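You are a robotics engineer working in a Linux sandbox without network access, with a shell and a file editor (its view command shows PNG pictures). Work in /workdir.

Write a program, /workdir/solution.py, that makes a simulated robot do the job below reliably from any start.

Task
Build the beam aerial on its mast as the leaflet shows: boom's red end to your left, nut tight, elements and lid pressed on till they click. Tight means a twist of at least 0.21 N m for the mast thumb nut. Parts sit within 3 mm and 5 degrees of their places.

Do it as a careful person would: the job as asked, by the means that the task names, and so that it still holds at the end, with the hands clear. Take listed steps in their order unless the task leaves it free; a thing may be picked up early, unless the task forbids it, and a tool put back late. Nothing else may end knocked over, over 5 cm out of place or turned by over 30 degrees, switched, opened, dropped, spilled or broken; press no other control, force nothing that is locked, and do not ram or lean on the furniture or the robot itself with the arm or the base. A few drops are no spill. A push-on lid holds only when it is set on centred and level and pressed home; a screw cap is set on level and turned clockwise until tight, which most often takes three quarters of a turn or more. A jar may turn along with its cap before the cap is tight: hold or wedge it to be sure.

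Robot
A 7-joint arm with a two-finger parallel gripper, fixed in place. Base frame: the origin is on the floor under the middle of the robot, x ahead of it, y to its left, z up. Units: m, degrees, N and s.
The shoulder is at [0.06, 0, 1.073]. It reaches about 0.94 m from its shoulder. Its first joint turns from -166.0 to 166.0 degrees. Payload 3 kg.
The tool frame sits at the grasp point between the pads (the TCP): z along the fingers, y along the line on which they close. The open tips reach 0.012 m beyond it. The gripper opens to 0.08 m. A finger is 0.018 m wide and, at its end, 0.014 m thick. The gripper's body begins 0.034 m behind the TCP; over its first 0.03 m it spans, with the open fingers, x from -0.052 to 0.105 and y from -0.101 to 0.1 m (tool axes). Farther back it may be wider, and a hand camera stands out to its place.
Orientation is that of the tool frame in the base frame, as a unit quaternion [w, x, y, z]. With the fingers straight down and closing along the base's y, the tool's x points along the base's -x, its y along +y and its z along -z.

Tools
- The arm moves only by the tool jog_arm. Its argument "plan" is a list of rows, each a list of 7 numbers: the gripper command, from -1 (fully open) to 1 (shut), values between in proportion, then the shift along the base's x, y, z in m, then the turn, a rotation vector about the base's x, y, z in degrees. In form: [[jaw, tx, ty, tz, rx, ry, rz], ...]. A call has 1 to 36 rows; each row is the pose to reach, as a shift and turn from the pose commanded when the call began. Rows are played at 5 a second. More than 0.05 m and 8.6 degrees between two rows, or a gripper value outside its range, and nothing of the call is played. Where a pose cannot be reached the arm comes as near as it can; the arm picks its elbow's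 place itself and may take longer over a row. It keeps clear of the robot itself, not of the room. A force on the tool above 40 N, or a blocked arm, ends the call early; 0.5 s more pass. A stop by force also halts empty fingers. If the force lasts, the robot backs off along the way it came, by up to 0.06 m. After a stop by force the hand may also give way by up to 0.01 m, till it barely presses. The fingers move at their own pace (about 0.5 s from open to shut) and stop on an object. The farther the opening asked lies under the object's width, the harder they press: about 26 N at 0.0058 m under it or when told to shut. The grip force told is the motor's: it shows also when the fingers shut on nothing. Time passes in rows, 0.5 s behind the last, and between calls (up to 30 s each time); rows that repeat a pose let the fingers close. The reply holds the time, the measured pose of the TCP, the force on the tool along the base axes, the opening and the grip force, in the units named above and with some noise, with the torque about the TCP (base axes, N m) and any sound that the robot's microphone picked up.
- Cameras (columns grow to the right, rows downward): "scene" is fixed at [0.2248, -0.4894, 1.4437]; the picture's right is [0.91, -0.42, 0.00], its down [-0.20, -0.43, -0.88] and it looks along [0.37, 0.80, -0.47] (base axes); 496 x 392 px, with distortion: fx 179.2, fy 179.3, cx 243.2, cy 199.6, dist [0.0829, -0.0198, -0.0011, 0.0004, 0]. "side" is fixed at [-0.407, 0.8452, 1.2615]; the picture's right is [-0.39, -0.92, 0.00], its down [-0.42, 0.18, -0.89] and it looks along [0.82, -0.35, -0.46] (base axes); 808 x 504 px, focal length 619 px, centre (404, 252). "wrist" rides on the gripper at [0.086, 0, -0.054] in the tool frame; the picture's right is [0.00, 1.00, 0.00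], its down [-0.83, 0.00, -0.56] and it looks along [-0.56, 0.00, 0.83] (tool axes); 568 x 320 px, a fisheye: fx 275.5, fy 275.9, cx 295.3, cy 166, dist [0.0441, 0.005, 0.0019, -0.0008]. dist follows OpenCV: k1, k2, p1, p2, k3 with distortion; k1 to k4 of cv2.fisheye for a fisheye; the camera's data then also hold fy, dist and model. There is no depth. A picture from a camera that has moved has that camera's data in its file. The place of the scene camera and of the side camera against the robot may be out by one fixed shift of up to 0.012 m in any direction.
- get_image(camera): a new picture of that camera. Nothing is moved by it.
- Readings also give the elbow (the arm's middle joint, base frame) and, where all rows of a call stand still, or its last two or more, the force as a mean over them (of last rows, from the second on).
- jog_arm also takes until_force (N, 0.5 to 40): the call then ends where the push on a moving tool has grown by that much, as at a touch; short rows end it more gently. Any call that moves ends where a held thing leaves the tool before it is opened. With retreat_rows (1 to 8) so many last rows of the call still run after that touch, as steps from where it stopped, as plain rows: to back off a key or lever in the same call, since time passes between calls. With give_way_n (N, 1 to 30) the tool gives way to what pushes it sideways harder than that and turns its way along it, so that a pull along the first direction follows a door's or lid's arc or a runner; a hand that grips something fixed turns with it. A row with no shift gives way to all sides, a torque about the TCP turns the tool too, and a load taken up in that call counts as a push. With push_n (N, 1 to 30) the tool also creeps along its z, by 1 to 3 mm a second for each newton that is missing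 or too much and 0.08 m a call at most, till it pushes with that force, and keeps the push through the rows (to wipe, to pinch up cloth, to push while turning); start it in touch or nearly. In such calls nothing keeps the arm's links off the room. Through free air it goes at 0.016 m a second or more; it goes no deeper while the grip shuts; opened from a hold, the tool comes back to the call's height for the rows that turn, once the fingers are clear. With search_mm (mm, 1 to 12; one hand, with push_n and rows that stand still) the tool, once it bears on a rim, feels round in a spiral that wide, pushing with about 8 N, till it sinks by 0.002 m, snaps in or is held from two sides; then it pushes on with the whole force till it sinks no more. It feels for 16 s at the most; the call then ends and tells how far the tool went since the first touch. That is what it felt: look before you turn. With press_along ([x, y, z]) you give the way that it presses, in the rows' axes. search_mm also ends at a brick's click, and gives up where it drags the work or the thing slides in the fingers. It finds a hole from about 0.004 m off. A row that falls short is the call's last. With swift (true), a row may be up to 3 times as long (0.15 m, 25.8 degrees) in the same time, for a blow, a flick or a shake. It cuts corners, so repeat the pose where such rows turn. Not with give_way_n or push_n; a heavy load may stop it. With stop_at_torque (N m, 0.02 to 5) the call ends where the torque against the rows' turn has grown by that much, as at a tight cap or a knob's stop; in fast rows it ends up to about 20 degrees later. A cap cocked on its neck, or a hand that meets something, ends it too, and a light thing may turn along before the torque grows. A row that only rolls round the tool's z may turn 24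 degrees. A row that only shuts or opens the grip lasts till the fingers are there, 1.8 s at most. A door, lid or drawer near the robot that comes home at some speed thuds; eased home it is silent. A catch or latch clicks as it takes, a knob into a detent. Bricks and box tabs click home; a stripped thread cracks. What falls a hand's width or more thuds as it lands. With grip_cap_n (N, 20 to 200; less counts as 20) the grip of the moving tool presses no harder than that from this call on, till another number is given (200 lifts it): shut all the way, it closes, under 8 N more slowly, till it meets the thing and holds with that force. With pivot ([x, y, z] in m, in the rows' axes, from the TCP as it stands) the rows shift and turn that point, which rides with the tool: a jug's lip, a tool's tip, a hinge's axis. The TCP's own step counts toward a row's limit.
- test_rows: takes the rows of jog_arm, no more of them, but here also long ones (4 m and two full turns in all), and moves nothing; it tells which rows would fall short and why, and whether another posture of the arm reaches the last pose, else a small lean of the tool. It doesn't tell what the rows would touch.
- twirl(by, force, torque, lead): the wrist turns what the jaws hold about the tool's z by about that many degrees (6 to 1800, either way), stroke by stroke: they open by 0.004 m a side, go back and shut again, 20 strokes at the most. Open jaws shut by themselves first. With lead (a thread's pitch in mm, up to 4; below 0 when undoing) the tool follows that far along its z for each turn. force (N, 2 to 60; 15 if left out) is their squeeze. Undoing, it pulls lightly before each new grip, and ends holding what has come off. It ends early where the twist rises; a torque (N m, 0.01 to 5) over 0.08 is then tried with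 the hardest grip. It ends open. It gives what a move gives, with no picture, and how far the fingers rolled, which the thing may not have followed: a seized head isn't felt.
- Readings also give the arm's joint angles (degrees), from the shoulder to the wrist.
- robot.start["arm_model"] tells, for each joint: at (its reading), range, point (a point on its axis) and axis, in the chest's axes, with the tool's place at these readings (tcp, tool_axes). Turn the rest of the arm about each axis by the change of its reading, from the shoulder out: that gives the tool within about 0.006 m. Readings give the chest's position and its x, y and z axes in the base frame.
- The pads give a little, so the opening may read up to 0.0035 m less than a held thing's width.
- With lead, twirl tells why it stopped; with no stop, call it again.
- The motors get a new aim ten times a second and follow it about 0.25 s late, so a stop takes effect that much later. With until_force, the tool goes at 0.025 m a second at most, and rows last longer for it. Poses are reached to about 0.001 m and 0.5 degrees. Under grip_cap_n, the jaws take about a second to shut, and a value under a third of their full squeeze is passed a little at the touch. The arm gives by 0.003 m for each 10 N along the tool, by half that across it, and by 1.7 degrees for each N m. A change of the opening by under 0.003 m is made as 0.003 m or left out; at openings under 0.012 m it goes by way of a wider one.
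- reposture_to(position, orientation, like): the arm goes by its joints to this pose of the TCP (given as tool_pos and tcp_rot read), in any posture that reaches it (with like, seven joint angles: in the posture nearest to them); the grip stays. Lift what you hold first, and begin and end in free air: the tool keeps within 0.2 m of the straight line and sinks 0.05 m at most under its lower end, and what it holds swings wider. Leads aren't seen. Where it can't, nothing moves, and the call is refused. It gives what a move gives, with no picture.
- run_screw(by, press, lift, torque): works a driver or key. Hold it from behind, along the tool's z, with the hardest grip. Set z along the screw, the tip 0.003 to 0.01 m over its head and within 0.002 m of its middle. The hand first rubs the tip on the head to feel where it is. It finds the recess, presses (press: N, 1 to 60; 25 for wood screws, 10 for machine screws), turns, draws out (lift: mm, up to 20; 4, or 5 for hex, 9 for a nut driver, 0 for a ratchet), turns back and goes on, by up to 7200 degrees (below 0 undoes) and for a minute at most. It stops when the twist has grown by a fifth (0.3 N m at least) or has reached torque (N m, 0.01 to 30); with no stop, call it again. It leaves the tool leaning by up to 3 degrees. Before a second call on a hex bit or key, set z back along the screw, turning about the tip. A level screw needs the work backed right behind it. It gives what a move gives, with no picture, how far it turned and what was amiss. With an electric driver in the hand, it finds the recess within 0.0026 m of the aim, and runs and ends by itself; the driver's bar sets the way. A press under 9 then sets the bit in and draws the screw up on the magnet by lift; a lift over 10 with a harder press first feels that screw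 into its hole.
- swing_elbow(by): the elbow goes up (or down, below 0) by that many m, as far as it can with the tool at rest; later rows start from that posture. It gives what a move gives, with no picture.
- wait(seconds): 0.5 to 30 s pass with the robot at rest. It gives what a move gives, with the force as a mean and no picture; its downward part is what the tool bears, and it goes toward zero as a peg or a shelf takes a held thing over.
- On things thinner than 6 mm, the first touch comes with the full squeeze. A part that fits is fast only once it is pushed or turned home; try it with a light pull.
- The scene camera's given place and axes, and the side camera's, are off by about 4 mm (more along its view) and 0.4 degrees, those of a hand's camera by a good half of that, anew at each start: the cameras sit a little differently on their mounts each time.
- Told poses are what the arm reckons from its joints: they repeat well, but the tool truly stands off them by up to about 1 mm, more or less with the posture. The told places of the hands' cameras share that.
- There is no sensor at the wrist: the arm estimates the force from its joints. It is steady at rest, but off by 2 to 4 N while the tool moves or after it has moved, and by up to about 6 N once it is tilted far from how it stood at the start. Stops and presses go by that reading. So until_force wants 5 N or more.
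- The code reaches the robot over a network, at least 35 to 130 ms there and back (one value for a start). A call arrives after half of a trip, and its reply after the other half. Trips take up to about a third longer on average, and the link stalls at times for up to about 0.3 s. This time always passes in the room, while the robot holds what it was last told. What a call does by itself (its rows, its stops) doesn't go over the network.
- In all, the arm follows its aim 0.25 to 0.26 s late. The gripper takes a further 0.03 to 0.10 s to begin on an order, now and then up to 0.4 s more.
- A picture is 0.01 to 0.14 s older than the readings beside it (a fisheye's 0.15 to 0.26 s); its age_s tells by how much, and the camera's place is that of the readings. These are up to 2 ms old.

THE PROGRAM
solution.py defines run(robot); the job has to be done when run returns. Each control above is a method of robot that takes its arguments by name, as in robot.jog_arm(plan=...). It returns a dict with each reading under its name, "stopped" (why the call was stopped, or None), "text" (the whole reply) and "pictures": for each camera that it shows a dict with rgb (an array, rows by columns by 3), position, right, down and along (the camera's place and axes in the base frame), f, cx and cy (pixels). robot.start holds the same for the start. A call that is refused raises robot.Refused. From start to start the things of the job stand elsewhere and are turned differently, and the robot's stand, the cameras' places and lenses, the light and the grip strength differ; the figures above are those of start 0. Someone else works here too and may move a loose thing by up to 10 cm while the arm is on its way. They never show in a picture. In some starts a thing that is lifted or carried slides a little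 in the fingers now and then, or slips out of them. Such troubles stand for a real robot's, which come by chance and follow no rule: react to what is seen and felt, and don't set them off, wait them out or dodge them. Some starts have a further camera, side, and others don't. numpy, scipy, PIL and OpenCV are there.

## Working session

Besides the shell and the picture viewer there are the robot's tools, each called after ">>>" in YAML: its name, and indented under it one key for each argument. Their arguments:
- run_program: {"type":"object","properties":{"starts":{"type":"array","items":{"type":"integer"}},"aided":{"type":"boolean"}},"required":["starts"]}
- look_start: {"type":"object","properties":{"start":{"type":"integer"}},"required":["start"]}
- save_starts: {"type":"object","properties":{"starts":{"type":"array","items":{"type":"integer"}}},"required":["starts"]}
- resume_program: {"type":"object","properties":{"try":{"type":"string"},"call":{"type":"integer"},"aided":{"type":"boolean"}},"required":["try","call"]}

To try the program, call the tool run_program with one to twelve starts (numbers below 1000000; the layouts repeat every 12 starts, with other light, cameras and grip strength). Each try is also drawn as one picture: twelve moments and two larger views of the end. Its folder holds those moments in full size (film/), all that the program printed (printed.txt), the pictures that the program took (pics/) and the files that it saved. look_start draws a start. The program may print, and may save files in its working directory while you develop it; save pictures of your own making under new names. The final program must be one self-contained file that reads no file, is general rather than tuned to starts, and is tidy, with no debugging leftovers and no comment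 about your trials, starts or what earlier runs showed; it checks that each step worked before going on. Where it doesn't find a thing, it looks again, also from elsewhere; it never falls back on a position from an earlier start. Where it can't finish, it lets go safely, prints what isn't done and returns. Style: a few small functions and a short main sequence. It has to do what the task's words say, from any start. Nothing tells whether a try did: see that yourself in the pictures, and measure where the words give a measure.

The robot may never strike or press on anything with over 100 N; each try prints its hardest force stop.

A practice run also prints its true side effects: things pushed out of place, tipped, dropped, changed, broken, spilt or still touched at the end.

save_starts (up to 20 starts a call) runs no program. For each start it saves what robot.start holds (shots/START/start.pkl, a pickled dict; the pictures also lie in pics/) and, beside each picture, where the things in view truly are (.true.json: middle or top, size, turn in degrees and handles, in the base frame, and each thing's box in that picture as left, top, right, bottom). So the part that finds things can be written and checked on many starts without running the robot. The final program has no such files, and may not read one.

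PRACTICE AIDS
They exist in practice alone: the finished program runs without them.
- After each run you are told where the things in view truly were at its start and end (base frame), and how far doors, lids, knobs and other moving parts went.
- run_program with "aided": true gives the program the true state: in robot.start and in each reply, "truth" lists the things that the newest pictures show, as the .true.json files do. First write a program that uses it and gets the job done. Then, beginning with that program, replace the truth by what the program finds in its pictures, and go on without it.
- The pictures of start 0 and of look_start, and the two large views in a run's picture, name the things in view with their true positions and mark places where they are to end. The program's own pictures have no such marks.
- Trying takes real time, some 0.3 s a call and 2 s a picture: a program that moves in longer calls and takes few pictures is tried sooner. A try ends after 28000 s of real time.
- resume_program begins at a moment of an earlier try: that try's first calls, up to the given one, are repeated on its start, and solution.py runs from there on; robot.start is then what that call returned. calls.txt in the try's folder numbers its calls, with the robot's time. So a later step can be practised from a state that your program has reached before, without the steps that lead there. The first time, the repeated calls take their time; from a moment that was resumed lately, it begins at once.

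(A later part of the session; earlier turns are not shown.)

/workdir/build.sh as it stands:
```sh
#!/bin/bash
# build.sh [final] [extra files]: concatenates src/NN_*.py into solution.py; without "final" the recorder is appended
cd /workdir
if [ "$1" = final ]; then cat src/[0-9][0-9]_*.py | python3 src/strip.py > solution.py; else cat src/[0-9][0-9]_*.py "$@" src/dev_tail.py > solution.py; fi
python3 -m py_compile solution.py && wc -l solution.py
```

```bash
cd /workdir && cat src/60_look.py src/70_job.py src/dev_tail.py src/strip.py
```

```text
# ---------------------------------------------------------------- looking at the bench

# Where the hand camera aims on the bench (x, y), from how far, and the tool's yaw and tilt.
SURVEY = ((0, -0.13, 0.38, 0, 20), (-0.19, -0.1, 0.29, 25, 10), (-0.15, 0.05, 0.31, 0, 0), (0.15, 0.05, 0.31, 0, 0),
          (0.21, -0.1, 0.29, -25, 10), (0, -0.1, 0.27, -75, 10), (0, -0.03, 0.22, 0, 5), (0, -0.1, 0.27, 75, 10))
GAUDY = 'black', 'red', 'orange', 'yellow', 'green', 'blue', 'purple'
IN_HAND = np.array([1 * MM, 1 * MM, 0.5 * MM, 0.01, 0.01, 0.04])
MOUNTED = FLAT * (0.1, 0.1, 1, 1, 1, 0.02)


class Workplace:
    """The arm, and all that is known about the bench. While a thing is held, load is its pose in the tool."""

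    def __init__(self, robot):
        self.arm, self.things = Arm(robot), make_things()
        self.bench, self.clutter = None, np.empty((0, 3))
        self.mount, self.cast = np.eye(4), np.zeros(3)
        self.held = self.load = self.origin = None
        self.is_fresh = False

    @property
    def planner(self):
        return Planner(self.things, self.bench, self.clutter)

    def items(self):
        """Shapes and poses of all that is found."""
        if self.held:
            self.held.pose = self.arm.tool @ self.load
        return [(thing.shape, thing.pose) for thing in self.things.values() if thing.pose is not None]

    def travel(self, goal):
        """Go to that pose. A part is carried along the open strip of the mat, away from aerial and edge."""
        stations, opening, load = [self.arm.tool, goal], self.arm.opening, None
        if self.held:
            opening, load = self.arm.reply['width'], (self.held.shape, self.load)
            depths = [apply(inverse(self.bench), tool[:3, 3])[1] for tool in stations]
            stations[1:1] = [pose((np.clip(y, *OPEN_STRIP) - y) * self.bench[:3, 1]) @ tool for y, tool in zip(depths, stations)]
        if not self.arm.move(*self.planner.scene(self.held).route(stations, opening, load)):
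            raise Trouble(f'the arm was stopped on its way: {self.arm.stopped}')

    def picture(self):
        self.arm.settle()
        picture = self.arm.robot.get_image(camera='wrist')['pictures']['wrist']
        return View(picture, self.mount, self.cast, [(fingers(self.arm.reply['width']), self.arm.tool)])

    def find_bench(self):
        """From the start's pictures and, as long as the mats are not clear in them, from further ones."""
        views = [View(picture) for picture in self.arm.robot.start['pictures'].values()]
        for yaw in (0, 50, -50, None):
            self.bench, clearness = locate_bench(views)
            if clearness > 0.25:
                return
            if yaw is not None:
                self.travel(turn('z', yaw) @ shift(0.42, 0, TABLE + 0.4) @ attitude(0, 10))
                views.append(self.picture())
        raise Trouble('the bench was not found')

    def overview(self, aside):
        """Pictures of the whole bench from several sides; aside shifts all the viewpoints."""
        self.arm.opening, views = 0.08, []
        scene = self.planner.scene()
        for x, y, distance, yaw, tilt in SURVEY:
            axes = (attitude(heading(self.bench[:3, 1]) + yaw, tilt) @ CAMERA)[:3, :3]
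            tool = pose(apply(self.bench, (x, y, 0) + aside), axes) @ shift(z=-distance) @ inverse(CAMERA)
            raised = [within_reach(shift(z=0.02 * i) @ tool) for i in range(8)]
            self.travel(next((tool for tool in raised if scene.room(tool, 0.08) > 15 * MM), raised[-1]))
            views.append(self.picture())
        mat = apply(self.bench, grid(np.linspace(-0.2, 0.2, 20), np.linspace(-0.25, 0, 20), 0))
        tones = np.vstack([sample(v.tones, v.project(mat))[sample(v.open, v.project(mat)) > 0.9] for v in views])
        cast = np.median(tones, 0) - PAINTS['tan mat'][:3]
        self.cast = self.cast + cast
        for view in views:
            view.tones -= np.float32(cast)
        return views

    def search(self, views, things):
        """Find these things anew; those that do not show lose their pose."""
        field = ColourField(views, self.bench @ shift(0, -0.05), 0.45, 0.29)
        for thing in things:
            thing.pose = None
        for thing in things:
            merit, frame = find(thing, field, self.items())
            if merit > 0.3 and thing.name == 'mast':
                frame = fit(thing.shape, pose(frame[:3, 3], self.bench[:3, :3]), views, self.items())
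            thing.pose = frame if merit > 0.3 else None
            trace('find', thing.name, merit, frame)
        return [thing for thing in things if thing.pose is not None]

    def survey(self):
        """Find all that is not yet in the aerial, and what else stands about. The first time, also gauge the camera."""
        if self.bench is None:
            self.find_bench()
        mast, views = self.things['mast'], []
        for aside in np.array([(0, 0, 0), (0.07, -0.07, 0), (-0.07, 0.04, 0)]):
            views += self.overview(aside)
            is_first = mast.pose is None
            if is_first:
                found = self.search(views, [self.things[name] for name in GAUDY])
                for _ in range(3):
                    self.mount = calibrate(found, views)
            sought = [t for t in self.things.values() if is_first or t.is_loose or t.name == 'leaflet']
            found = self.search(views, sought)
            if is_first:
                self.mount = calibrate([thing for thing in found if thing.name != 'leaflet'], views)
            if all(thing in found for thing in sought if thing.name != 'leaflet'):
                break
        if mast.pose is None:
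            raise Trouble('the mast was not found')
        self.clutter, self.is_fresh = survey_heights(views, self.bench, self.items()), True

    def sighting(self, thing, view):
        """The pose near the known one that the view bears out best: its support, how many points show, and the pose."""
        items, axes, freedom = self.items(), np.eye(3), FLAT if thing.is_loose else MOUNTED
        if thing is self.held:
            axes, freedom = self.arm.tool[:3, (2, 0, 1)], IN_HAND

        def trial(start):
            frame = fit(thing.shape, start, [view], items, freedom, axes, reach=4)
            return *edge_support(thing.shape, frame, [view], items), frame

        known = trial(thing.pose)
        others = map(trial, scan(thing.shape, thing.pose, view, items, axes) if thing.is_loose else ())
        return max((o for o in others if o[0] > max(0.48, known[0] + 0.11)), key=lambda o: o[0], default=known)

    def refit(self, thing, view):
        """Correct the thing's pose if the view shows it clearly, and tell whether it does. What it bears follows it."""
        share, count, frame = self.sighting(thing, view)
        trace('refit', thing.name, share, count, inverse(thing.pose) @ frame)
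        if share < (0.22 if thing is self.held else 0.33):
            return False
        thing.pose = frame
        if thing is self.held:
            self.load = inverse(self.arm.tool) @ frame
        for other in self.things.values():
            if other.host is thing and not other.is_loose:
                other.pose = frame @ other.offset
        return True

    def refit_load(self, view):
        """Take note of where the held thing is now: it may have slid in the fingers."""
        if not self.refit(self.held, view):
            raise Trouble(f'the {self.held.name} part has shifted in the fingers')

    def check_neighbours(self, thing, spot, view):
        """Make sure that the loose things around the spot still are where they were."""
        for other in self.planner.todo:
            if other is not thing and other.pose is not None and gap(other.pose, spot)[0] < 0.2:
                share, count, _ = self.sighting(other, view)
                if count > 50 and share < 0.4:
                    trace('neighbour', other.name, share, count)
                if count > 50 and share < 0.2 and not self.is_fresh:
                    raise Trouble(f'the {other.name} part has been moved')


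# ---------------------------------------------------------------- taking and setting down

TOUCH = 7


def take(place, move):
    """Go to the thing, look at it once more, grip it and lift it."""
    arm, thing, grip = place.arm, move.thing, move.grip
    planned, arm.opening = thing.pose, move.pick.opening
    place.travel(pose(move.pick.empty[-1]) @ planned @ grip.tool)
    view = place.picture()
    if not place.refit(thing, view) or gap(planned, thing.pose)[0] > 6 * MM:
        raise Trouble(f'the {thing.name} part is not where it was')
    place.check_neighbours(thing, thing.pose, view)
    tool = thing.pose @ grip.tool
    arm.move(*[tool @ shift(z=-25 * MM)] * 2, step=0.015)
    if not arm.move(tool, step=0.005, until_force=TOUCH + 2) and gap(arm.tool, tool)[0] > 2 * MM:
        raise Trouble(f'the hand met something on its way to the {thing.name} part')
    arm.set_jaws(0.0)
    trace('grip', thing.name, arm.reply['width'] - grip.width, arm.reply['finger_force'], inverse(tool) @ arm.tool)
    if not -3.5 * MM < arm.reply['width'] - grip.width < 1.5 * MM:
        arm.opening = move.pick.opening
        raise Trouble(f'the fingers missed the {thing.name} part')
    x, _, z = apply(inverse(arm.tool), tool[:3, 3])
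    place.origin = thing.pose = arm.tool @ shift(x, 0, z) @ inverse(grip.tool)
    place.refit(thing, place.picture())
    place.held, place.load = thing, inverse(arm.tool) @ thing.pose
    if not arm.move(*(pose(way) @ arm.tool for way in move.pick.loaded), step=0.012):
        raise Trouble(f'the {thing.name} part was caught on something')


def let_go(place, opening, way):
    place.items()
    place.held = None
    place.arm.set_jaws(opening)
    place.arm.move(pose(way) @ place.arm.tool, step=0.015)


def put(place, goal):
    """Lower the held thing onto the table."""
    tool = goal @ inverse(place.load)
    place.arm.move(*[shift(z=25 * MM) @ tool] * 2, step=0.012)
    place.arm.move(shift(z=-1 * MM) @ tool, step=0.004, until_force=TOUCH)
    trace('down', place.held.name, place.arm.stopped is not None, pose(place.arm.tool[:3, 3] - tool[:3, 3]))


def set_down(place, move):
    place.travel(shift(z=STANDOFF) @ move.goal @ inverse(place.load))
    view = place.picture()
    place.check_neighbours(move.thing, move.goal, view)
    place.refit_load(view)
    put(place, move.goal)
    let_go(place, move.place.opening, move.place.empty[-1])
    move.thing.pose = move.goal
    if not place.refit(move.thing, place.picture()):
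        raise Trouble(f'the {move.thing.name} part did not stay as it was set down')


def get_clear(place):
    """After a trouble: lay what is still held back where it came from, and take the hand away."""
    arm = place.arm
    if place.held and arm.reply['width'] > 5 * MM:
        with contextlib.suppress(Trouble):
            arm.move(shift(z=STANDOFF) @ arm.tool, step=0.005, until_force=15)
            place.travel(shift(z=STANDOFF) @ place.origin @ inverse(place.load))
            put(place, place.origin)
    let_go(place, max(arm.opening, arm.reply['width'] + 4 * MM), -STANDOFF * arm.tool[:3, 2])


# ---------------------------------------------------------------- mounting

def fit_on(place, move, hover, force, is_home):
    """Line the held part up over its seat by sight, lower it, and feel it in; three tries.

    is_home tells from the part's height over its seat whether it went in.
    """
    arm, thing = place.arm, move.thing
    about = inverse(thing.seat) @ move.goal
    place.travel(shift(z=STANDOFF) @ move.goal @ inverse(place.load))
    for _ in range(3):
        for _ in range(2):
            view = place.picture()
            place.refit_load(view)
            place.refit(thing.host, view)
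            arm.move(*[shift(z=hover) @ thing.seat @ about @ inverse(place.load)] * 2, step=0.01)
        seat = thing.seat @ about
        arm.move(seat @ inverse(place.load), step=0.002, until_force=TOUCH)
        trace('touch', thing.name, (arm.tool @ place.load - seat)[2, 3])
        for is_last in (False, True):
            arm.jog(*[STILL] * 5, push_n=force, search_mm=4, press_along=[0, 0, -1])
            along, _, height = apply(inverse(seat), (arm.tool @ place.load)[:3, 3])
            trace('search', thing.name, height, along, np.array(arm.reply.get('the tool went since the first touch', 0)) * 1e3, arm.reply.get('heard'), (arm.stopped or '')[17:50])
            if is_home(height):
                return seat
            if not is_last:
                arm.move(pose(-along * seat[:3, 0]) @ arm.tool, step=0.001, until_force=12)
        if not arm.move(shift(z=hover + 2 * MM - height) @ arm.tool, step=0.003, until_force=15):
            break
    raise Trouble(f'the {thing.name} part did not go onto its seat')


def mount_boom(place, move):
    return fit_on(place, move, 30 * MM, 10, lambda height: height < 3 * MM)


def mount_nut(place, move):
    """Set the nut on the stud's thread, run it down, and pull it tight."""
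    arm = place.arm
    seat = fit_on(place, move, 15 * MM, 10, lambda height: height < 9 * MM)
    grip_point, place.held = (seat @ inverse(place.load))[:3, 3], None

    def twirl(by, torque):
        arm.note(arm.robot.twirl(by=by, force=20, torque=torque, lead=1.0))
        arm.opening = max(arm.reply['width'], move.place.opening)
        trace('twirl', torque, arm.reply['fingers rolled'], arm.stopped, pose(arm.tool[:3, 3] - grip_point))
        if 'nothing' in (arm.stopped or ''):
            raise Trouble('the nut fell off the stud')
        return 'torque' in (arm.stopped or '')

    for _ in range(5):
        if twirl(1080, 0.12):
            break
        arm.move(shift(z=grip_point[2] + 4 * MM - arm.tool[2, 3]) @ arm.tool, step=0.003, until_force=TOUCH)
    if not any(twirl(60, torque) for torque in (0.3, 0.26, 0.22)):
        raise Trouble('the nut did not come tight')
    return seat


def press_on(place, move):
    clicks = place.arm.clicks
    return fit_on(place, move, 14 * MM, 25, lambda _: place.arm.clicks > clicks)


def carry_out(place, move):
    take(place, move)
    if not move.mounts:
        return set_down(place, move)
    seat = {'boom': mount_boom, 'nut': mount_nut}.get(move.thing.name, press_on)(place, move)
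    move.thing.is_loose = False
    let_go(place, max(move.place.opening, place.arm.opening), move.place.empty[-1])
    move.thing.pose = seat


# ---------------------------------------------------------------- the job

def build(place):
    """Mount part after part. After a trouble, get clear and look again; five troubles with one part end the job."""
    troubles, must_look = collections.Counter(), not restore(place)
    while todo := place.planner.todo:
        try:
            if must_look:
                place.survey()
            checkpoint(place)
            move = place.planner.next_move()
            trace('move', move)
            carry_out(place, move)
            place.is_fresh = must_look = False
        except (Trouble, place.arm.robot.Refused) as trouble:
            print(f'{trouble}; looking again')
            trace('TROUBLE', trouble)
            get_clear(place)
            troubles[todo[0]] += 1
            must_look = True
            if troubles[todo[0]] == 5:
                return


def run(robot):
    place = Workplace(robot)
    build(place)
    place.arm.move(within_reach(shift(z=0.08) @ place.arm.tool))
    left = [thing.name for thing in place.planner.todo]
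    print('Not mounted: ' + ', '.join(left) if left else 'The aerial is built.')


# ---- development only: record all calls
import pickle as _pickle, traceback as _tb, os as _os, time as _time
np.set_printoptions(suppress=True, precision=1, linewidth=200)
class _Rec:
    def __init__(s, robot):
        s._r = robot; s.start = robot.start; s.Refused = robot.Refused; s._f = open('log.pkl', 'wb'); s._n = 0; s.t = 0
        _pickle.dump(('start', {}, robot.start), s._f)
    def __getattr__(s, name):
        def call(**k):
            r = getattr(s._r, name)(**k); s._n += 1; s.t = r.get('t', s.t)
            _pickle.dump((name, k, r), s._f); s._f.flush(); return r
        return call
def _show(a):
    if isinstance(a, np.ndarray) and a.shape == (4, 4):
        return f'{a[:3, 3] * 1e3}{Rotation.from_matrix(a[:3, :3]).as_rotvec(degrees=True)}'
    if isinstance(a, Move):
        lean = lambda T: round(np.degrees(np.arcsin((T @ a.grip.tool)[2, 0])))
        return f"{a.thing.name} {'MOUNT' if a.mounts else 'rest'} {a.thing.rest} lean {lean(a.thing.pose)} {lean(a.goal)} w{a.grip.width * 1e3:.0f} a{a.grip.area} open {a.pick.opening * 1e3:.0f} {a.place.opening * 1e3:.0f} cost {a.pick.cost:.1f} {a.place.cost:.1f}"
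    if isinstance(a, float): return f'{a * 1e3:.1f}mm' if abs(a) < .06 else f'{a:.2f}'
    return str(a)
def trace(*a):
    with open('trace.txt', 'a') as f: print(_rec._n, round(_rec.t), *map(_show, a), file=f)
def checkpoint(p):
    _pickle.dump((_rec._n, p.bench, p.clutter, p.mount, p.cast, {n: (t.pose, t.is_loose) for n, t in p.things.items()}), open(f'state{_rec._n}.pkl', 'wb'))
def restore(p):
    if '_STATE' not in globals(): return False
    import base64
    _, p.bench, p.clutter, p.mount, p.cast, T = _pickle.loads(base64.b64decode(_STATE))
    for n, (a, b) in T.items(): p.things[n].pose, p.things[n].is_loose = a, b
    p.arm.opening = p.arm.reply['width']
    return True
_run = run
def run(robot):
    global _rec
    _rec = _Rec(robot)
    try: _run(_rec)
    except Exception: print(_tb.format_exc()[-700:])
# strips the development calls from the concatenated pieces (stdin -> stdout)
import re, sys
s = sys.stdin.read()
s = re.sub(r"^ *if [^\n]*:\n *trace\([^\n]*\)\n(?= *(if|elif|return|raise))", lambda m: '' if 'share < 0.4' in m.group(0) else m.group(0), s, flags=re.M)
s = re.sub(r"^ *(trace|checkpoint)\([^\n]*\)\n", '', s, flags=re.M)
s = s.replace('not restore(place)', 'True')
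assert ' trace(' not in s and 'checkpoint' not in s and 'restore' not in s
sys.stdout.write(s)
```

```bash
cd /workdir && export OMP_NUM_THREADS=1 OPENBLAS_NUM_THREADS=1 && ./build.sh && cat /tmp/why.py && cat src/lab.py && cat /tmp/p.py /tmp/par.sh /tmp/sl.py && ls runs | tail -40
```

```text
1372 solution.py
exec(open('/workdir/src/lab.py').read())
run,n,name=sys.argv[1],int(sys.argv[2]),sys.argv[3]
P=planner_at(run,n); th=P.things[name]; sc=P.scene(th)
clean=Scene([(t.shape,t.pose) for t in P.things.values() if t is not th and t.pose is not None],np.empty((0,3)))
for g in grips(th,th.rest):
    tool=th.pose@g.tool; sl=posture(tool)[2]
    if sl>-0.3: print('w%.0f a%d'%(g.width*1e3,g.area),'z',tool[:3,2],'x',tool[:3,0],'slack %.2f'%sl,'room %.1f clean %.1f'%(sc.room(tool,g.width+3.6*MM)*1e3,clean.room(tool,g.width+3.6*MM)*1e3),stance(sc,th,th.pose,g,.5*MM,True) is not None)
im=np.full((700,1100,3),255,np.uint8)
def px(p): q=apply(inverse(P.bench),p); return np.c_[550+q[:,0]*1000,350-q[:,1]*1000].astype(int),q[:,2]
q,z=px(P.clutter)
for a,b in sorted(zip(map(tuple,q),z),key=lambda t:t[1]): cv2.circle(im,tuple(map(int,a)),3,(0,int(200-b*1600),255),-1)
for t in P.things.values():
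    if t.pose is not None:
        for a in px(apply(t.pose,t.shape.skin))[0]: cv2.circle(im,tuple(map(int,a)),1,(255,0,0) if t is th else (90,90,90),-1)
cv2.imwrite('/tmp/why.png',im)
# offline helpers: exec the production pieces, load logs
import glob, pickle, sys, time
sys.path.insert(0,'/workdir/src')
for _f in sorted(glob.glob('/workdir/src/[0-9][0-9]_*.py')): exec(compile(open(_f).read(),_f,'exec'))
from sheet import sheet
np.set_printoptions(suppress=True,precision=3,linewidth=200)
def load(run):
    out=[]
    with open(f'/workdir/runs/{run}/log.pkl','rb') as f:
        while True:
            try: out.append(pickle.load(f))
            except Exception: return out
def views_of(log,cam='wrist'):
    V=[]; last=None
    for n,k,r in log:
        if 'tool_pos' in r: last=r
        if n=='get_image' and k['camera']==cam:
            tool=pose(last['tool_pos'],Rotation.from_quat(np.roll(last['tcp_rot'],-1)).as_matrix()); v=View(r['pictures'][cam],blockers=[(fingers(last['width']),tool)] if cam=='wrist' else ()); v.tool=tool; v.width=last['width']; v.truth=r.get('truth'); V.append(v)
    return V
def truth_of(log):
    d={}
    for n,k,r in log:
        T=r.get('truth') or []
        for t in (T['things'] if isinstance(T,dict) else T): d[t['name']]=t
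    return d
def bgr(v,g=.75): return (255*(v.rgb[...,::-1]/255.)**g).astype(np.uint8)
NAMES={'aerial boom':'boom','mast thumb nut':'nut','dipole lid':'lid','beam aerial leaflet':'leaflet'}
def truth_poses(T,things):
    P={}
    for k,t in T.items():
        n=NAMES.get(k,k.split()[0] if 'element' in k else None)
        if not n: continue
        th=things[n]; r=th.rests[1] if t['tilt']==90 and len(th.rests)>1 else th.rests[0]
        F=turn('z',t['yaw'])@r; c=np.array(t['centre']); m=apply(F,th.shape.middle)
        P[n]=shift(c[0]-m[0],c[1]-m[1],TABLE)@F
    return P
def draw(v,items,centre=None,w=284,h=160,sc=2):
    c=np.array([284,160]) if centre is None else v.project(np.array(centre))
    x0=int(np.clip(c[0]-w,0,v.rgb.shape[1]-2*w)); y0=int(np.clip(c[1]-h,0,v.rgb.shape[0]-2*h))
    im=cv2.resize(bgr(v)[y0:y0+2*h,x0:x0+2*w],None,fx=sc,fy=sc,interpolation=cv2.INTER_CUBIC)
    for sh,T in items:
        at=seen_outline(v,sh,T,items)[0]
        for q in (v.project(apply(T,at))-(x0,y0)+.5)*sc-.5: cv2.circle(im,(int(round(q[0])),int(round(q[1]))),1 if sc>2 else 0,(255,0,255),-1)
    return im
def trace(*a): pass
def checkpoint(p): pass
def view_at(L,i,M=np.eye(4)):
    r=L[i-1][2]; tool=pose(r['tool_pos'],Rotation.from_quat(np.roll(r['tcp_rot'],-1)).as_matrix())
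    v=View(L[i][2]['pictures']['wrist'],M,0,[(fingers(r['width']),tool)]); v.tool=tool; return v
def state(run,n): return pickle.load(open(f'/workdir/runs/{run}/state{n}.pkl','rb'))
def planner_at(run,n):
    _,bench,clutter,mount,cast,T=state(run,n); things=make_things()
    for k,(a,b) in T.items(): things[k].pose,things[k].is_loose=a,b
    return Planner(things,bench,clutter)
def states(run): return sorted(int(f.split('state')[-1][:-4]) for f in glob.glob(f'/workdir/runs/{run}/state*.pkl'))
exec(open('/workdir/src/lab.py').read())
def lean(T): return round(np.degrees(np.arcsin(T[2,0])))
for i in map(int,sys.argv[1:]):
    bench,M,cast,P,H=pickle.load(open(f'v/world{i}.pkl','rb')); things=make_things()
    for n,T in P.items(): things[n].pose=T
    if things['mast'].pose[:3,0]@bench[:3,0]<0: things['mast'].pose=things['mast'].pose@turn('z',180)
    t0=time.time(); line=[]; tool=pose((.408,.126,1.09))@DOWN; worst=1
    try:
        while any(t.is_loose for t in things.values()) and len(line)<40:
            pl=Planner(things,bench,H); m=pl.next_move(); th=m.thing
            a,b=th.pose@m.grip.tool,m.goal@m.grip.tool
            line.append(f"{th.name.upper() if m.mounts else th.name}{'' if m.mounts else str(th.rest)+'>'}")
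            s=pose(m.pick.empty[-1])@a; sc=pl.scene(); r=sc.route([tool,s],m.pick.opening,None); worst=min(worst,min(sc.room(p,m.pick.opening) for p in r[1:-2] or [s]))
            ld=(th.shape,inverse(m.grip.tool)); sc=pl.scene(th); r=sc.route([pose(m.pick.loaded[-1])@a,shift(z=STANDOFF)@b],m.grip.width,ld); worst=min(worst,min(sc.room(p,m.grip.width,ld) for p in r[1:-2] or [s]))
            tool=pose(m.place.empty[-1])@b
            th.pose=m.goal; th.is_loose=not m.mounts
            line[-1]+=f"{'' if m.mounts else th.rest}({lean(a)},{lean(b)}"+(f",c{m.pick.cost:.1f}" if m.pick.cost>.5 else '')+(f",C{m.place.cost:.1f}" if m.place.cost>2.3 else '')+')'
    except Trouble as e: line.append('!!! '+str(e))
    print(i,round(time.time()-t0),len(line),'room',round(worst*1e3),' '.join(line))
python3 $1 0 1 2 3 4 5 > /tmp/o1 2>&1 & python3 $1 6 7 8 9 10 11 > /tmp/o2 2>&1; wait; cat /tmp/o1 /tmp/o2
exec(open('/workdir/src/lab.py').read())
for run in sys.argv[1:]:
    try: tr=open(f'/workdir/runs/{run}/trace.txt').read().split('\n')
    except Exception: continue
    tl=[(i,l) for i,l in enumerate(tr) if 'TROUBLE' in l and 'cannot get' not in l]
    if not tl: continue
    L=load(run); B=inverse(state(run,states(run)[0])[1])
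    for i,l in tl:
        n=int(l.split()[0]); mv=[x for x in tr[:i] if ' move ' in x][-1]; m=int(mv.split()[0]); name=mv.split()[3]
        key=[k for k,v in NAMES.items() if v==name]; key=key[0] if key else name+' '
        print(run,l,'|',mv[:60])
        last=None
        for j in range(m,min(n+6,len(L))):
            T=L[j][2].get('truth') or []
            for t in (T['things'] if isinstance(T,dict) else T):
                if t['name'].startswith(key) and 'test' not in t['name']:
                    c=apply(B,np.array(t['centre']))*1e3
                    if last is None or np.linalg.norm(c-last)>3: print('    ',j,L[j][0],len(L[j][1].get('plan',[])),round(L[j][2].get('t',0),1),c.round(),t['yaw'],t['tilt'],'tool',(apply(B,np.array(L[j][2].get('tool_pos',(0,0,0))))*1e3).round()); last=c
007_start6
009_start0
009_start1
009_start10
009_start11
009_start2
009_start3
009_start4
009_start5
009_start6
009_start7
009_start8
009_start9
010_start11
010_start4
011_start11
012_start11
013_start11
014_start11
015_start0
015_start1
015_start2
015_start3
015_start4
015_start5
016_start0
016_start3
016_start4
016_start5
016_start7
016_start8
017_start10
017_start13
017_start14
017_start16
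017_start20
017_start23
017_start6
017_start9
018_start13
```

View /workdir/start0/pics/000_side.png

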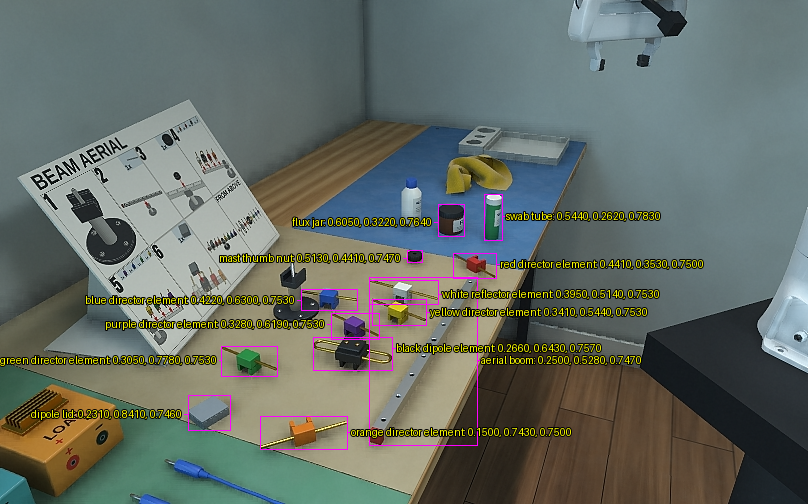

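```bash
cd /workdir && export OMP_NUM_THREADS=1 OPENBLAS_NUM_THREADS=1 && python3 /tmp/why.py 017_start14 367 green | head -30; cp /tmp/why.png /tmp/why1.png; python3 /tmp/why.py 016_start4 79 lid | head -20; python3 -c "
import cv2,numpy as np
a=cv2.imread('/tmp/why1.png')[200:,150:950];b=cv2.imread('/tmp/why.png')[200:,150:950]
cv2.imwrite('/tmp/why.png',np.vstack([a,b]))"; python3 /tmp/sl.py 016_start{0,3,4,5,7,8} 017_start{6,9,10,13,14,16,20,23} | cut -c1-170
```

```text
w25 a173 z [-0.509  0.265 -0.819] x [ 0.726 -0.379 -0.574] slack 1.25 room -34.9 clean -34.9 False
w25 a207 z [-0.443  0.231 -0.866] x [ 0.768 -0.4   -0.5  ] slack 1.28 room -34.9 clean -34.9 False
w25 a197 z [-0.375  0.195 -0.906] x [ 0.804 -0.419 -0.423] slack 1.30 room -32.6 clean -32.6 False
w25 a184 z [-0.303  0.158 -0.94 ] x [ 0.833 -0.434 -0.342] slack 1.31 room -28.5 clean -28.5 False
w25 a221 z [-0.23   0.12  -0.966] x [ 0.857 -0.446 -0.259] slack 1.29 room -32.5 clean -32.5 False
w25 a236 z [-0.154  0.08  -0.985] x [ 0.873 -0.455 -0.174] slack 1.25 room -31.7 clean -31.7 False
w25 a249 z [-0.077  0.04  -0.996] x [ 0.883 -0.46  -0.087] slack 1.19 room -31.2 clean -31.2 False
w25 a270 z [ 0.  0. -1.] x [ 0.887 -0.462  0.   ] slack 1.10 room -31.4 clean -31.4 False
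w25 a261 z [ 0.077 -0.04  -0.996] x [ 0.883 -0.46   0.087] slack 1.00 room -30.6 clean -30.6 False
w25 a255 z [ 0.154 -0.08  -0.985] x [ 0.873 -0.455  0.174] slack 0.88 room -26.1 clean -26.1 False
w25 a252 z [ 0.23  -0.12  -0.966] x [ 0.857 -0.446  0.259] slack 0.75 room -24.7 clean -24.7 False
w25 a249 z [ 0.303 -0.158 -0.94 ] x [ 0.833 -0.434  0.342] slack 0.60 room -19.3 clean -19.3 False
w25 a250 z [ 0.375 -0.195 -0.906] x [ 0.804 -0.419  0.423] slack 0.44 room -15.3 clean -15.3 False
w25 a251 z [ 0.443 -0.231 -0.866] x [ 0.768 -0.4    0.5  ] slack 0.27 room -13.7 clean -13.7 False
w25 a226 z [ 0.509 -0.265 -0.819] x [ 0.726 -0.379  0.574] slack 0.12 room -13.0 clean -13.0 False
w25 a229 z [ 0.57  -0.297 -0.766] x [ 0.679 -0.354  0.643] slack -0.06 room -9.8 clean -9.8 False
w25 a234 z [ 0.627 -0.327 -0.707] x [ 0.627 -0.327  0.707] slack -0.23 room -7.4 clean -7.4 False
w25 a255 z [ 0.154 -0.08  -0.985] x [-0.873  0.455 -0.174] slack -0.13 room -26.1 clean -26.1 False
w25 a261 z [ 0.077 -0.04  -0.996] x [-0.883  0.46  -0.087] slack 0.08 room -30.6 clean -30.6 False
w25 a270 z [ 0.  0. -1.] x [-0.887  0.462 -0.   ] slack 0.33 room -31.4 clean -31.4 False
w25 a249 z [-0.077  0.04  -0.996] x [-0.883  0.46   0.087] slack 0.61 room -31.2 clean -31.2 False
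w25 a236 z [-0.154  0.08  -0.985] x [-0.873  0.455  0.174] slack 0.90 room -31.7 clean -31.7 False
w25 a221 z [-0.23   0.12  -0.966] x [-0.857  0.446  0.259] slack 1.20 room -32.5 clean -32.5 False
w25 a184 z [-0.303  0.158 -0.94 ] x [-0.833  0.434  0.342] slack 1.31 room -28.5 clean -28.5 False
w25 a197 z [-0.375  0.195 -0.906] x [-0.804  0.419  0.423] slack 1.30 room -32.6 clean -32.6 False
w25 a207 z [-0.443  0.231 -0.866] x [-0.768  0.4    0.5  ] slack 1.28 room -34.9 clean -34.9 False
w25 a216 z [-0.509  0.265 -0.819] x [-0.726  0.379  0.574] slack 1.24 room -35.0 clean -35.0 False
w25 a225 z [-0.57   0.297 -0.766] x [-0.679  0.354  0.643] slack 1.19 room -35.0 clean -35.0 False
w25 a226 z [-0.627  0.327 -0.707] x [-0.627  0.327  0.707] slack 1.13 room -35.0 clean -35.0 False
w25 a232 z [-0.679  0.354 -0.643] x [-0.57   0.297  0.766] slack 1.06 room -35.0 clean -35.0 False
w38 a180 z [-0.  0. -1.] x [-0.727 -0.687 -0.   ] slack 0.18 room -1.4 clean -1.4 False
w38 a173 z [-0.063 -0.06  -0.996] x [-0.724 -0.684  0.087] slack -0.20 room 0.6 clean 0.6 False
w38 a120 z [ 0.364  0.343 -0.866] x [-0.63  -0.595 -0.5  ] slack 0.68 room -20.8 clean -20.8 False
w38 a129 z [ 0.307  0.29  -0.906] x [-0.659 -0.622 -0.423] slack 1.05 room -13.7 clean -13.7 False
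w38 a138 z [ 0.249  0.235 -0.94 ] x [-0.683 -0.645 -0.342] slack 1.43 room -6.7 clean -6.7 False
w38 a149 z [ 0.188  0.178 -0.966] x [-0.702 -0.663 -0.259] slack 1.18 room -2.4 clean -2.4 False
w38 a161 z [ 0.126  0.119 -0.985] x [-0.716 -0.676 -0.174] slack 0.88 room -0.6 clean -0.6 False
w38 a173 z [ 0.063  0.06  -0.996] x [-0.724 -0.684 -0.087] slack 0.55 room -3.1 clean -3.1 False
w32 a180 z [-0.  0. -1.] x [ 0.687 -0.727 -0.   ] slack 0.18 room -17.4 clean -17.4 False
w32 a173 z [ 0.06  -0.063 -0.996] x [ 0.684 -0.724  0.087] slack 0.07 room -12.6 clean -12.6 False
w32 a161 z [ 0.119 -0.126 -0.985] x [ 0.676 -0.716  0.174] slack -0.05 room -10.8 clean -10.8 False
w32 a149 z [ 0.178 -0.188 -0.966] x [ 0.663 -0.702  0.259] slack -0.19 room -8.9 clean -8.9 False
w32 a120 z [-0.343  0.364 -0.866] x [ 0.595 -0.63  -0.5  ] slack 0.49 room -19.1 clean -19.1 False
w32 a129 z [-0.29   0.307 -0.906] x [ 0.622 -0.659 -0.423] slack 0.48 room -23.8 clean -23.8 False
w32 a138 z [-0.235  0.249 -0.94 ] x [ 0.645 -0.683 -0.342] slack 0.46 room -28.9 clean -28.9 False
w32 a149 z [-0.178  0.188 -0.966] x [ 0.663 -0.702 -0.259] slack 0.42 room -29.8 clean -29.8 False
w32 a161 z [-0.119  0.126 -0.985] x [ 0.676 -0.716 -0.174] slack 0.36 room -29.3 clean -29.3 False
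w32 a173 z [-0.06   0.063 -0.996] x [ 0.684 -0.724 -0.087] slack 0.28 room -24.4 clean -24.4 False
w38 a180 z [-0.  0. -1.] x [0.727 0.687 0.   ] slack 0.18 room -0.7 clean -0.7 False
w38 a173 z [ 0.063  0.06  -0.996] x [0.724 0.684 0.087] slack 0.55 room -6.5 clean -6.5 False
016_start0 220 555 TROUBLE the part slipped out of the fingers | 210 539 move orange rest 1 lean 55 -35 w25 a59 open 39 39 co
     210 jog_arm 3 538.9 [-230. -156.   10.] -179.0 90 tool [-80. -12. 135.]
     219 jog_arm 4 552.9 [-229. -156.   55.] -64.0 90 tool [-237. -164.   71.]
     220 jog_arm 24 554.9 [-244. -192.   12.] 166.0 180 tool [-214. -176.   83.]
016_start0 309 689 TROUBLE the part slipped out of the fingers | 300 674 move orange MOUNT 0 lean -5 -5 w20 a189 open 34 23 c
     300 get_image 0 0 [-151. -252.   13.] -16.0 0 tool [ 200. -780. -740.]
     309 jog_arm 4 689.2 [-171. -294.   11.] -135.0 94 tool [-151. -254.   70.]
016_start3 193 466 TROUBLE the part slipped out of the fingers | 182 443 move green rest 0 lean 20 20 w20 a249 open 34 34 cos
     182 jog_arm 3 442.9 [-162.  -83.   13.] -25.0 0 tool [-128.    8.  134.]
     192 jog_arm 4 460.5 [-162.  -83.   58.] -26.0 0 tool [-162.  -85.   61.]
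     193 jog_arm 24 465.9 [-187.  -82.   12.] 36.0 101 tool [-124. -127.   95.]
016_start3 463 883 TROUBLE the green part did not go onto its seat | 426 819 move green MOUNT 0 lean 0 0 w20 a198 open 34 34 cost
     426 get_image 0 0 [-256. -239.   13.] 166.0 0 tool [  20. -780. -740.]
     435 jog_arm 4 833.8 [-256. -239.   57.] 166.0 0 tool [-256. -239.   70.]
     436 jog_arm 19 838.2 [ 92.   3. 122.] 135.0 0 tool [ 92.   3. 135.]
     439 jog_arm 5 841.0 [92.  3. 90.] 135.0 0 tool [ 92.   3. 103.]
     443 jog_arm 7 844.6 [92.  4. 87.] 135.0 0 tool [ 92.   5. 100.]
     444 jog_arm 5 851.6 [95.  4. 84.] 135.0 1 tool [94.  3. 97.]
     445 jog_arm 3 852.8 [95.  4. 92.] 135.0 1 tool [ 95.   3. 105.]
     448 jog_arm 2 854.9 [92.  4. 90.] 135.0 0 tool [ 92.   5. 102.]
     452 jog_arm 7 858.6 [93.  5. 87.] 136.0 0 tool [ 93.   5. 100.]
     453 jog_arm 5 868.1 [95.  4. 84.] 135.0 1 tool [95.  3. 97.]
     454 jog_arm 3 869.3 [95.  5. 91.] 135.0 1 tool [ 94.   5. 104.]
     461 jog_arm 7 875.0 [92.  6. 88.] 136.0 1 tool [ 92.   6. 101.]
     462 jog_arm 5 882.1 [95.  4. 85.] 135.0 2 tool [94.  3. 97.]
     463 jog_arm 3 883.2 [95.  4. 90.] 135.0 2 tool [ 94.   3. 103.]
     464 jog_arm 10 885.8 [ 95.   4. 136.] 135.0 2 tool [ 94.   3. 149.]
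     465 jog_arm 19 890.2 [-256. -238.   55.] 166.0 1 tool [-256. -238.   70.]
     466 jog_arm 3 891.3 [-256. -239.   34.] 166.0 1 tool [-256. -239.   48.]
     467 jog_arm 7 893.4 [-256. -238.   13.] 167.0 1 tool [-256. -238.   27.]
016_start4 52 101 TROUBLE the part slipped out of the fingers | 42 81 move lid rest 0 lean 25 25 w38 a129 open 52 52 cost 1.
     42 get_image 0 0 [-122.  107.    6.] -106.0 0 tool [ 120. -740. -740.]
     51 jog_arm 4 98.2 [-122.  107.   51.] -106.0 0 tool [-121.  104.   61.]
     52 jog_arm 22 100.8 [-14.  66.   6.] -137.0 0 tool [21. 51. 96.]
016_start5 288 634 TROUBLE the part slipped out of the fingers | 278 621 move orange MOUNT 0 lean 0 0 w20 a198 open 34 23 cos
     278 jog_arm 3 620.8 [-209. -177.   13.] -168.0 0 tool [-88.  -5. 134.]
     287 jog_arm 4 633.3 [-203. -168.   26.] -166.0 33 tool [-209. -177.   70.]
     288 jog_arm 14 634.0 [-191. -146.   10.] 12.0 90 tool [-209. -177.   74.]
016_start5 409 822 TROUBLE the green part did not go onto its seat | 390 791 move green MOUNT 0 lean 0 0 w20 a198 open 34 34 cost
     390 jog_arm 3 790.9 [-136. -123.   13.] -47.0 0 tool [ 40.   4. 134.]
     399 jog_arm 4 803.0 [-135. -123.   58.] -48.0 1 tool [-135. -122.   70.]
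     400 jog_arm 14 806.5 [ 85.   5. 115.] -43.0 4 tool [ 85.   6. 134.]
     403 jog_arm 5 809.4 [86.  4. 83.] -43.0 3 tool [ 86.   6. 103.]
     408 jog_arm 5 820.8 [85.  5. 77.] -44.0 0 tool [86.  7. 96.]
     411 jog_arm 14 827.1 [-136. -123.   51.] -47.0 1 tool [-136. -121.   70.]
     412 jog_arm 3 828.3 [-135. -124.   32.] -47.0 1 tool [-136. -123.   51.]
     413 jog_arm 7 830.4 [-136. -123.   13.] -47.0 0 tool [-136. -121.   32.]
016_start7 382 819 TROUBLE the lid part is not where it was | 379 812 move lid MOUNT 0 lean 0 0 w38 a180 open 52 52 cost 0
     379 jog_arm 3 812.1 [-270. -142.    6.] 180.0 0 tool [180. -25. 133.]
016_start8 75 139 TROUBLE the nut part has shifted in the fingers | 62 118 move nut MOUNT 0 lean 0 0 w27 a88 open 41 41 cost 0.0
     62 jog_arm 4 117.8 [270. -17.   7.] 46.0 0 tool [-22. -12. 112.]
     72 jog_arm 4 132.8 [270. -18.  52.] 46.0 0 tool [270. -17.  60.]
     73 jog_arm 23 138.3 [ 11.  -7. 126.] 166.0 0 tool [ 10.  -6. 135.]
     76 jog_arm 10 141.9 [ 11.  -7. 171.] 166.0 0 tool [ 10.  -6. 180.]
     77 jog_arm 23 147.3 [269. -17.  53.] 46.0 0 tool [270. -16.  61.]
     78 jog_arm 3 148.4 [268. -17.  31.] 46.0 0 tool [269. -16.  40.]
     79 jog_arm 7 150.7 [269. -17.   7.] 46.0 1 tool [270. -16.  16.]
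016_start8 295 649 TROUBLE the part slipped out of the fingers | 286 634 move orange rest 1 lean 20 20 w25 a184 open 39 39 co
     286 get_image 0 0 [-219.  -75.   10.] -46.0 90 tool [ 240. -740. -740.]
     295 jog_arm 4 648.7 [-233.  -82.   10.] -50.0 90 tool [-222.  -78.   66.]
016_start8 437 866 TROUBLE the part slipped out of the fingers | 427 852 move blue rest 1 lean -5 -5 w24 a71 open 38 38 cost 
     427 jog_arm 3 851.9 [168. -98.  10.] 85.0 90 tool [ 98.  -3. 133.]
     436 jog_arm 4 864.0 [168. -98.  56.] -79.0 90 tool [ 167. -102.   60.]
     437 jog_arm 10 865.7 [ 116. -190.   11.] 119.0 93 tool [ 152. -128.   64.]
017_start6 290 669 TROUBLE the part slipped out of the fingers | 281 656 move green MOUNT 0 lean 0 0 w20 a198 open 34 34 cost
     281 jog_arm 4 656.5 [-155. -132.   13.] -50.0 0 tool [ 36.  -5. 134.]
     290 jog_arm 4 669.1 [-123. -140.   11.] -101.0 90 tool [-155. -132.   70.]
017_start6 440 918 TROUBLE the part slipped out of the fingers | 430 900 move purple MOUNT 0 lean 0 0 w20 a198 open 34 34 cos
     430 get_image 0 0 [ -15. -150.   13.] -78.0 0 tool [-140. -700. -740.]
     439 jog_arm 4 914.4 [ -16. -150.   58.] -77.0 1 tool [ -16. -150.   71.]
     440 jog_arm 16 917.5 [172. -63.  15.] -47.0 0 tool [173. -25. 134.]
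017_start10 153 440 TROUBLE the part slipped out of the fingers | 142 412 move white rest 1 lean -35 55 w25 a72 open 39 39 cos
     142 get_image 0 0 [ 247. -200.   10.] 16.0 90 tool [ 170. -740. -740.]
     152 jog_arm 4 431.5 [ 245. -200.   55.] -59.0 90 tool [ 250. -191.   70.]
     153 jog_arm 36 439.7 [ 234. -157.   13.] 7.0 88 tool [ 261. -228.  104.]
     154 jog_arm 2 440.9 [ 235. -156.   10.] -49.0 90 tool [ 261. -228.  104.]
017_start14 229 571 TROUBLE the green part has been moved | 226 564 move orange rest 1 lean 55 -35 w25 a59 open 39 39 co
     226 get_image 0 0 [-205. -200.   10.] 166.0 90 tool [ 170. -740. -740.]
017_start14 265 640 TROUBLE the part slipped out of the fingers | 255 612 move orange rest 1 lean 55 -35 w25 a59 open 39 39 co
     255 get_image 0 0 [-205. -200.   10.] 166.0 90 tool [ 170. -740. -740.]
     264 jog_arm 4 634.9 [-205. -201.   55.] 87.0 90 tool [-214. -206.   71.]
     265 jog_arm 24 639.8 [-120. -191.   13.] 142.0 179 tool [-179. -195.   73.]
017_start14 1403 2175 TROUBLE the part slipped out of the fingers | 1394 2162 move lid rest 0 lean 0 0 w32 a180 open 46 46 cost 
     1394 get_image 0 0 [-196. -180.    6.] 136.0 0 tool [ 170. -740. -740.]
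017_start14 1834 2737 TROUBLE the part slipped out of the fingers | 1825 2725 move lid rest 0 lean 0 0 w32 a180 open 46 46 cost 
     1825 get_image 0 0 [-194. -180.    6.] 136.0 0 tool [ 170. -740. -740.]
017_start14 2085 3063 TROUBLE the part slipped out of the fingers | 2076 3051 move lid rest 0 lean 0 0 w32 a180 open 46 46 cost 
     2076 get_image 0 0 [-195. -179.    6.] 136.0 0 tool [ 170. -740. -740.]
017_start14 3114 4370 TROUBLE the lid part has shifted in the fingers | 3102 4355 move lid rest 0 lean 0 0 w32 a180 open 46 46 cost 
     3102 get_image 0 0 [-195. -179.    6.] -44.0 0 tool [ 170. -740. -740.]
     3111 jog_arm 4 4367.1 [-194. -180.   52.] -44.0 0 tool [-194. -180.   59.]
     3112 jog_arm 7 4369.1 [-195. -179.   21.] -44.0 0 tool [-194. -180.   59.]
     3113 wait 0 4370.1 [-195. -179.    6.] -44.0 0 tool [-194. -180.   59.]
017_start14 3509 4878 TROUBLE the part slipped out of the fingers | 3500 4866 move lid rest 0 lean 0 0 w32 a180 open 46 46 cost 
     3500 get_image 0 0 [-194. -180.    6.] -45.0 0 tool [ 170. -740. -740.]
     3509 jog_arm 4 4878.1 [-199. -183.    6.] -40.0 0 tool [-194. -181.   59.]
017_start23 94 365 TROUBLE the black part has been moved | 91 356 move white MOUNT 0 lean 0 0 w20 a198 open 30 34 cost 
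     91 get_image 0 0 [  92. -144.   13.] -49.0 0 tool [  20. -730. -740.]
017_start23 403 894 TROUBLE the part slipped out of the fingers | 393 876 move lid MOUNT 0 lean 10 10 w38 a160 open 52 52 cost
     393 jog_arm 3 875.6 [ -31. -165.    6.] -74.0 0 tool [185.  -1. 133.]
     402 jog_arm 4 889.0 [ -31. -166.   52.] -74.0 0 tool [ -31. -165.   61.]
     403 jog_arm 25 894.4 [-106. -123.    6.] 158.0 0 tool [-114. -117.  139.]
```

View /tmp/why.png

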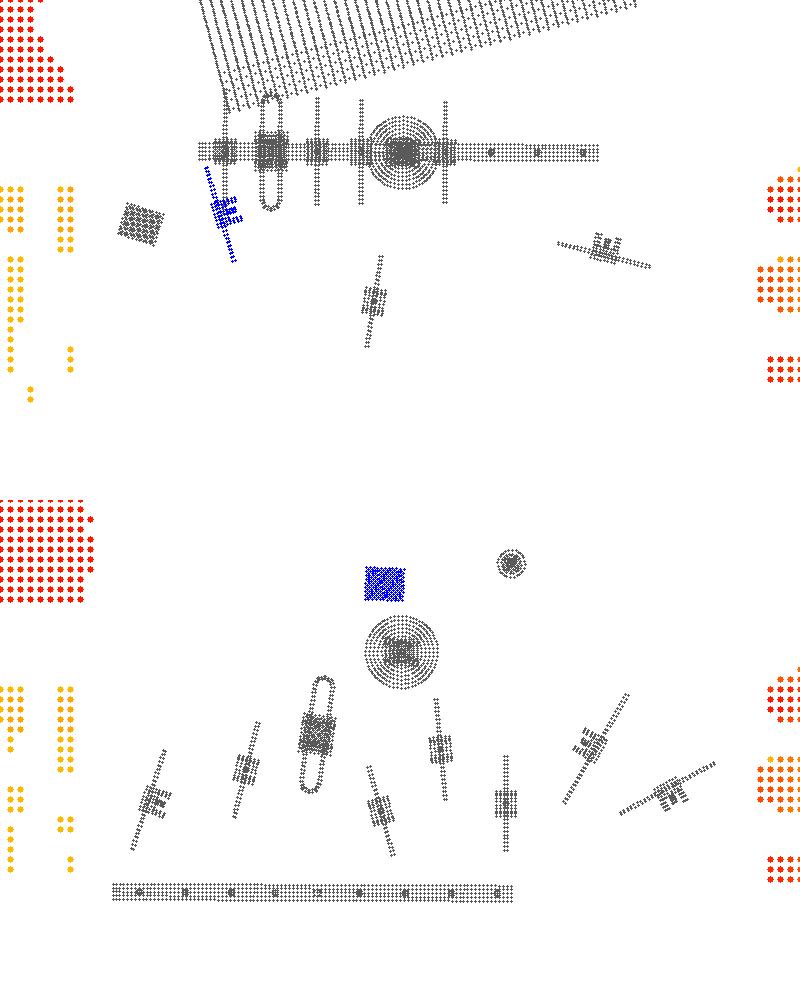

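```bash
cd /workdir && export OMP_NUM_THREADS=1 OPENBLAS_NUM_THREADS=1 && cp -r src v/src_017 && cat /tmp/ed.py && cat runs/01[67]_*/trace.txt | grep ' find ' | awk '{n=$4; m=$5; if (m ~ /mm/) m=0; a[n]=a[n]" "m} END{for(k in a) print k, a[k]}' | python3 -c "
import sys,numpy as np
for l in sys.stdin:
    n,*v=l.split(); v=np.sort(np.array(v,float)); print(n,len(v),v[:16],np.median(v))"
```

```text
def sub(f,a,b,n=1):
    f='/workdir/src/'+f; s=open(f).read(); assert a in s,(f,a); open(f,'w').write(s.replace(a,b,n))
orange 39 [0.44 0.46 0.48 0.5  0.51 0.51 0.52 0.54 0.56 0.57 0.57 0.58 0.59 0.6
 0.6  0.6 ] 0.61
nut 16 [0.66 0.67 0.69 0.69 0.71 0.72 0.72 0.73 0.77 0.77 0.82 0.82 0.84 0.86
 0.87 0.89] 0.75
boom 15 [0.7  0.71 0.72 0.72 0.75 0.75 0.76 0.77 0.78 0.78 0.79 0.79 0.81 0.81
 0.84] 0.77
purple 48 [0.29 0.32 0.4  0.41 0.43 0.45 0.5  0.51 0.52 0.55 0.56 0.58 0.59 0.6
 0.6  0.61] 0.66
lid 44 [0.36 0.37 0.4  0.41 0.51 0.52 0.52 0.53 0.53 0.53 0.54 0.54 0.55 0.56
 0.56 0.6 ] 0.64
red 33 [0.36 0.39 0.44 0.51 0.52 0.53 0.55 0.55 0.56 0.57 0.58 0.58 0.59 0.62
 0.63 0.63] 0.63
white 18 [0.57 0.57 0.58 0.59 0.59 0.6  0.6  0.61 0.63 0.63 0.64 0.65 0.66 0.66
 0.67 0.68] 0.63
yellow 39 [0.26 0.38 0.39 0.39 0.4  0.45 0.47 0.49 0.51 0.52 0.53 0.53 0.59 0.59
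 0.59 0.6 ] 0.62
leaflet 44 [0.38 0.52 0.52 0.57 0.57 0.58 0.63 0.66 0.7  0.71 0.72 0.72 0.72 0.72
 0.72 0.72] 0.74
mast 14 [0.46 0.47 0.54 0.55 0.57 0.57 0.65 0.66 0.69 0.69 0.7  0.71 0.74 0.75] 0.655
black 32 [0.25 0.27 0.35 0.35 0.35 0.39 0.4  0.4  0.47 0.47 0.48 0.49 0.5  0.5
 0.52 0.55] 0.55
blue 47 [0.32 0.34 0.4  0.46 0.46 0.47 0.49 0.5  0.55 0.57 0.6  0.6  0.6  0.61
 0.62 0.62] 0.63
green 46 [0.29 0.31 0.36 0.41 0.48 0.49 0.55 0.55 0.56 0.56 0.57 0.57 0.58 0.58
 0.59 0.59] 0.63
```

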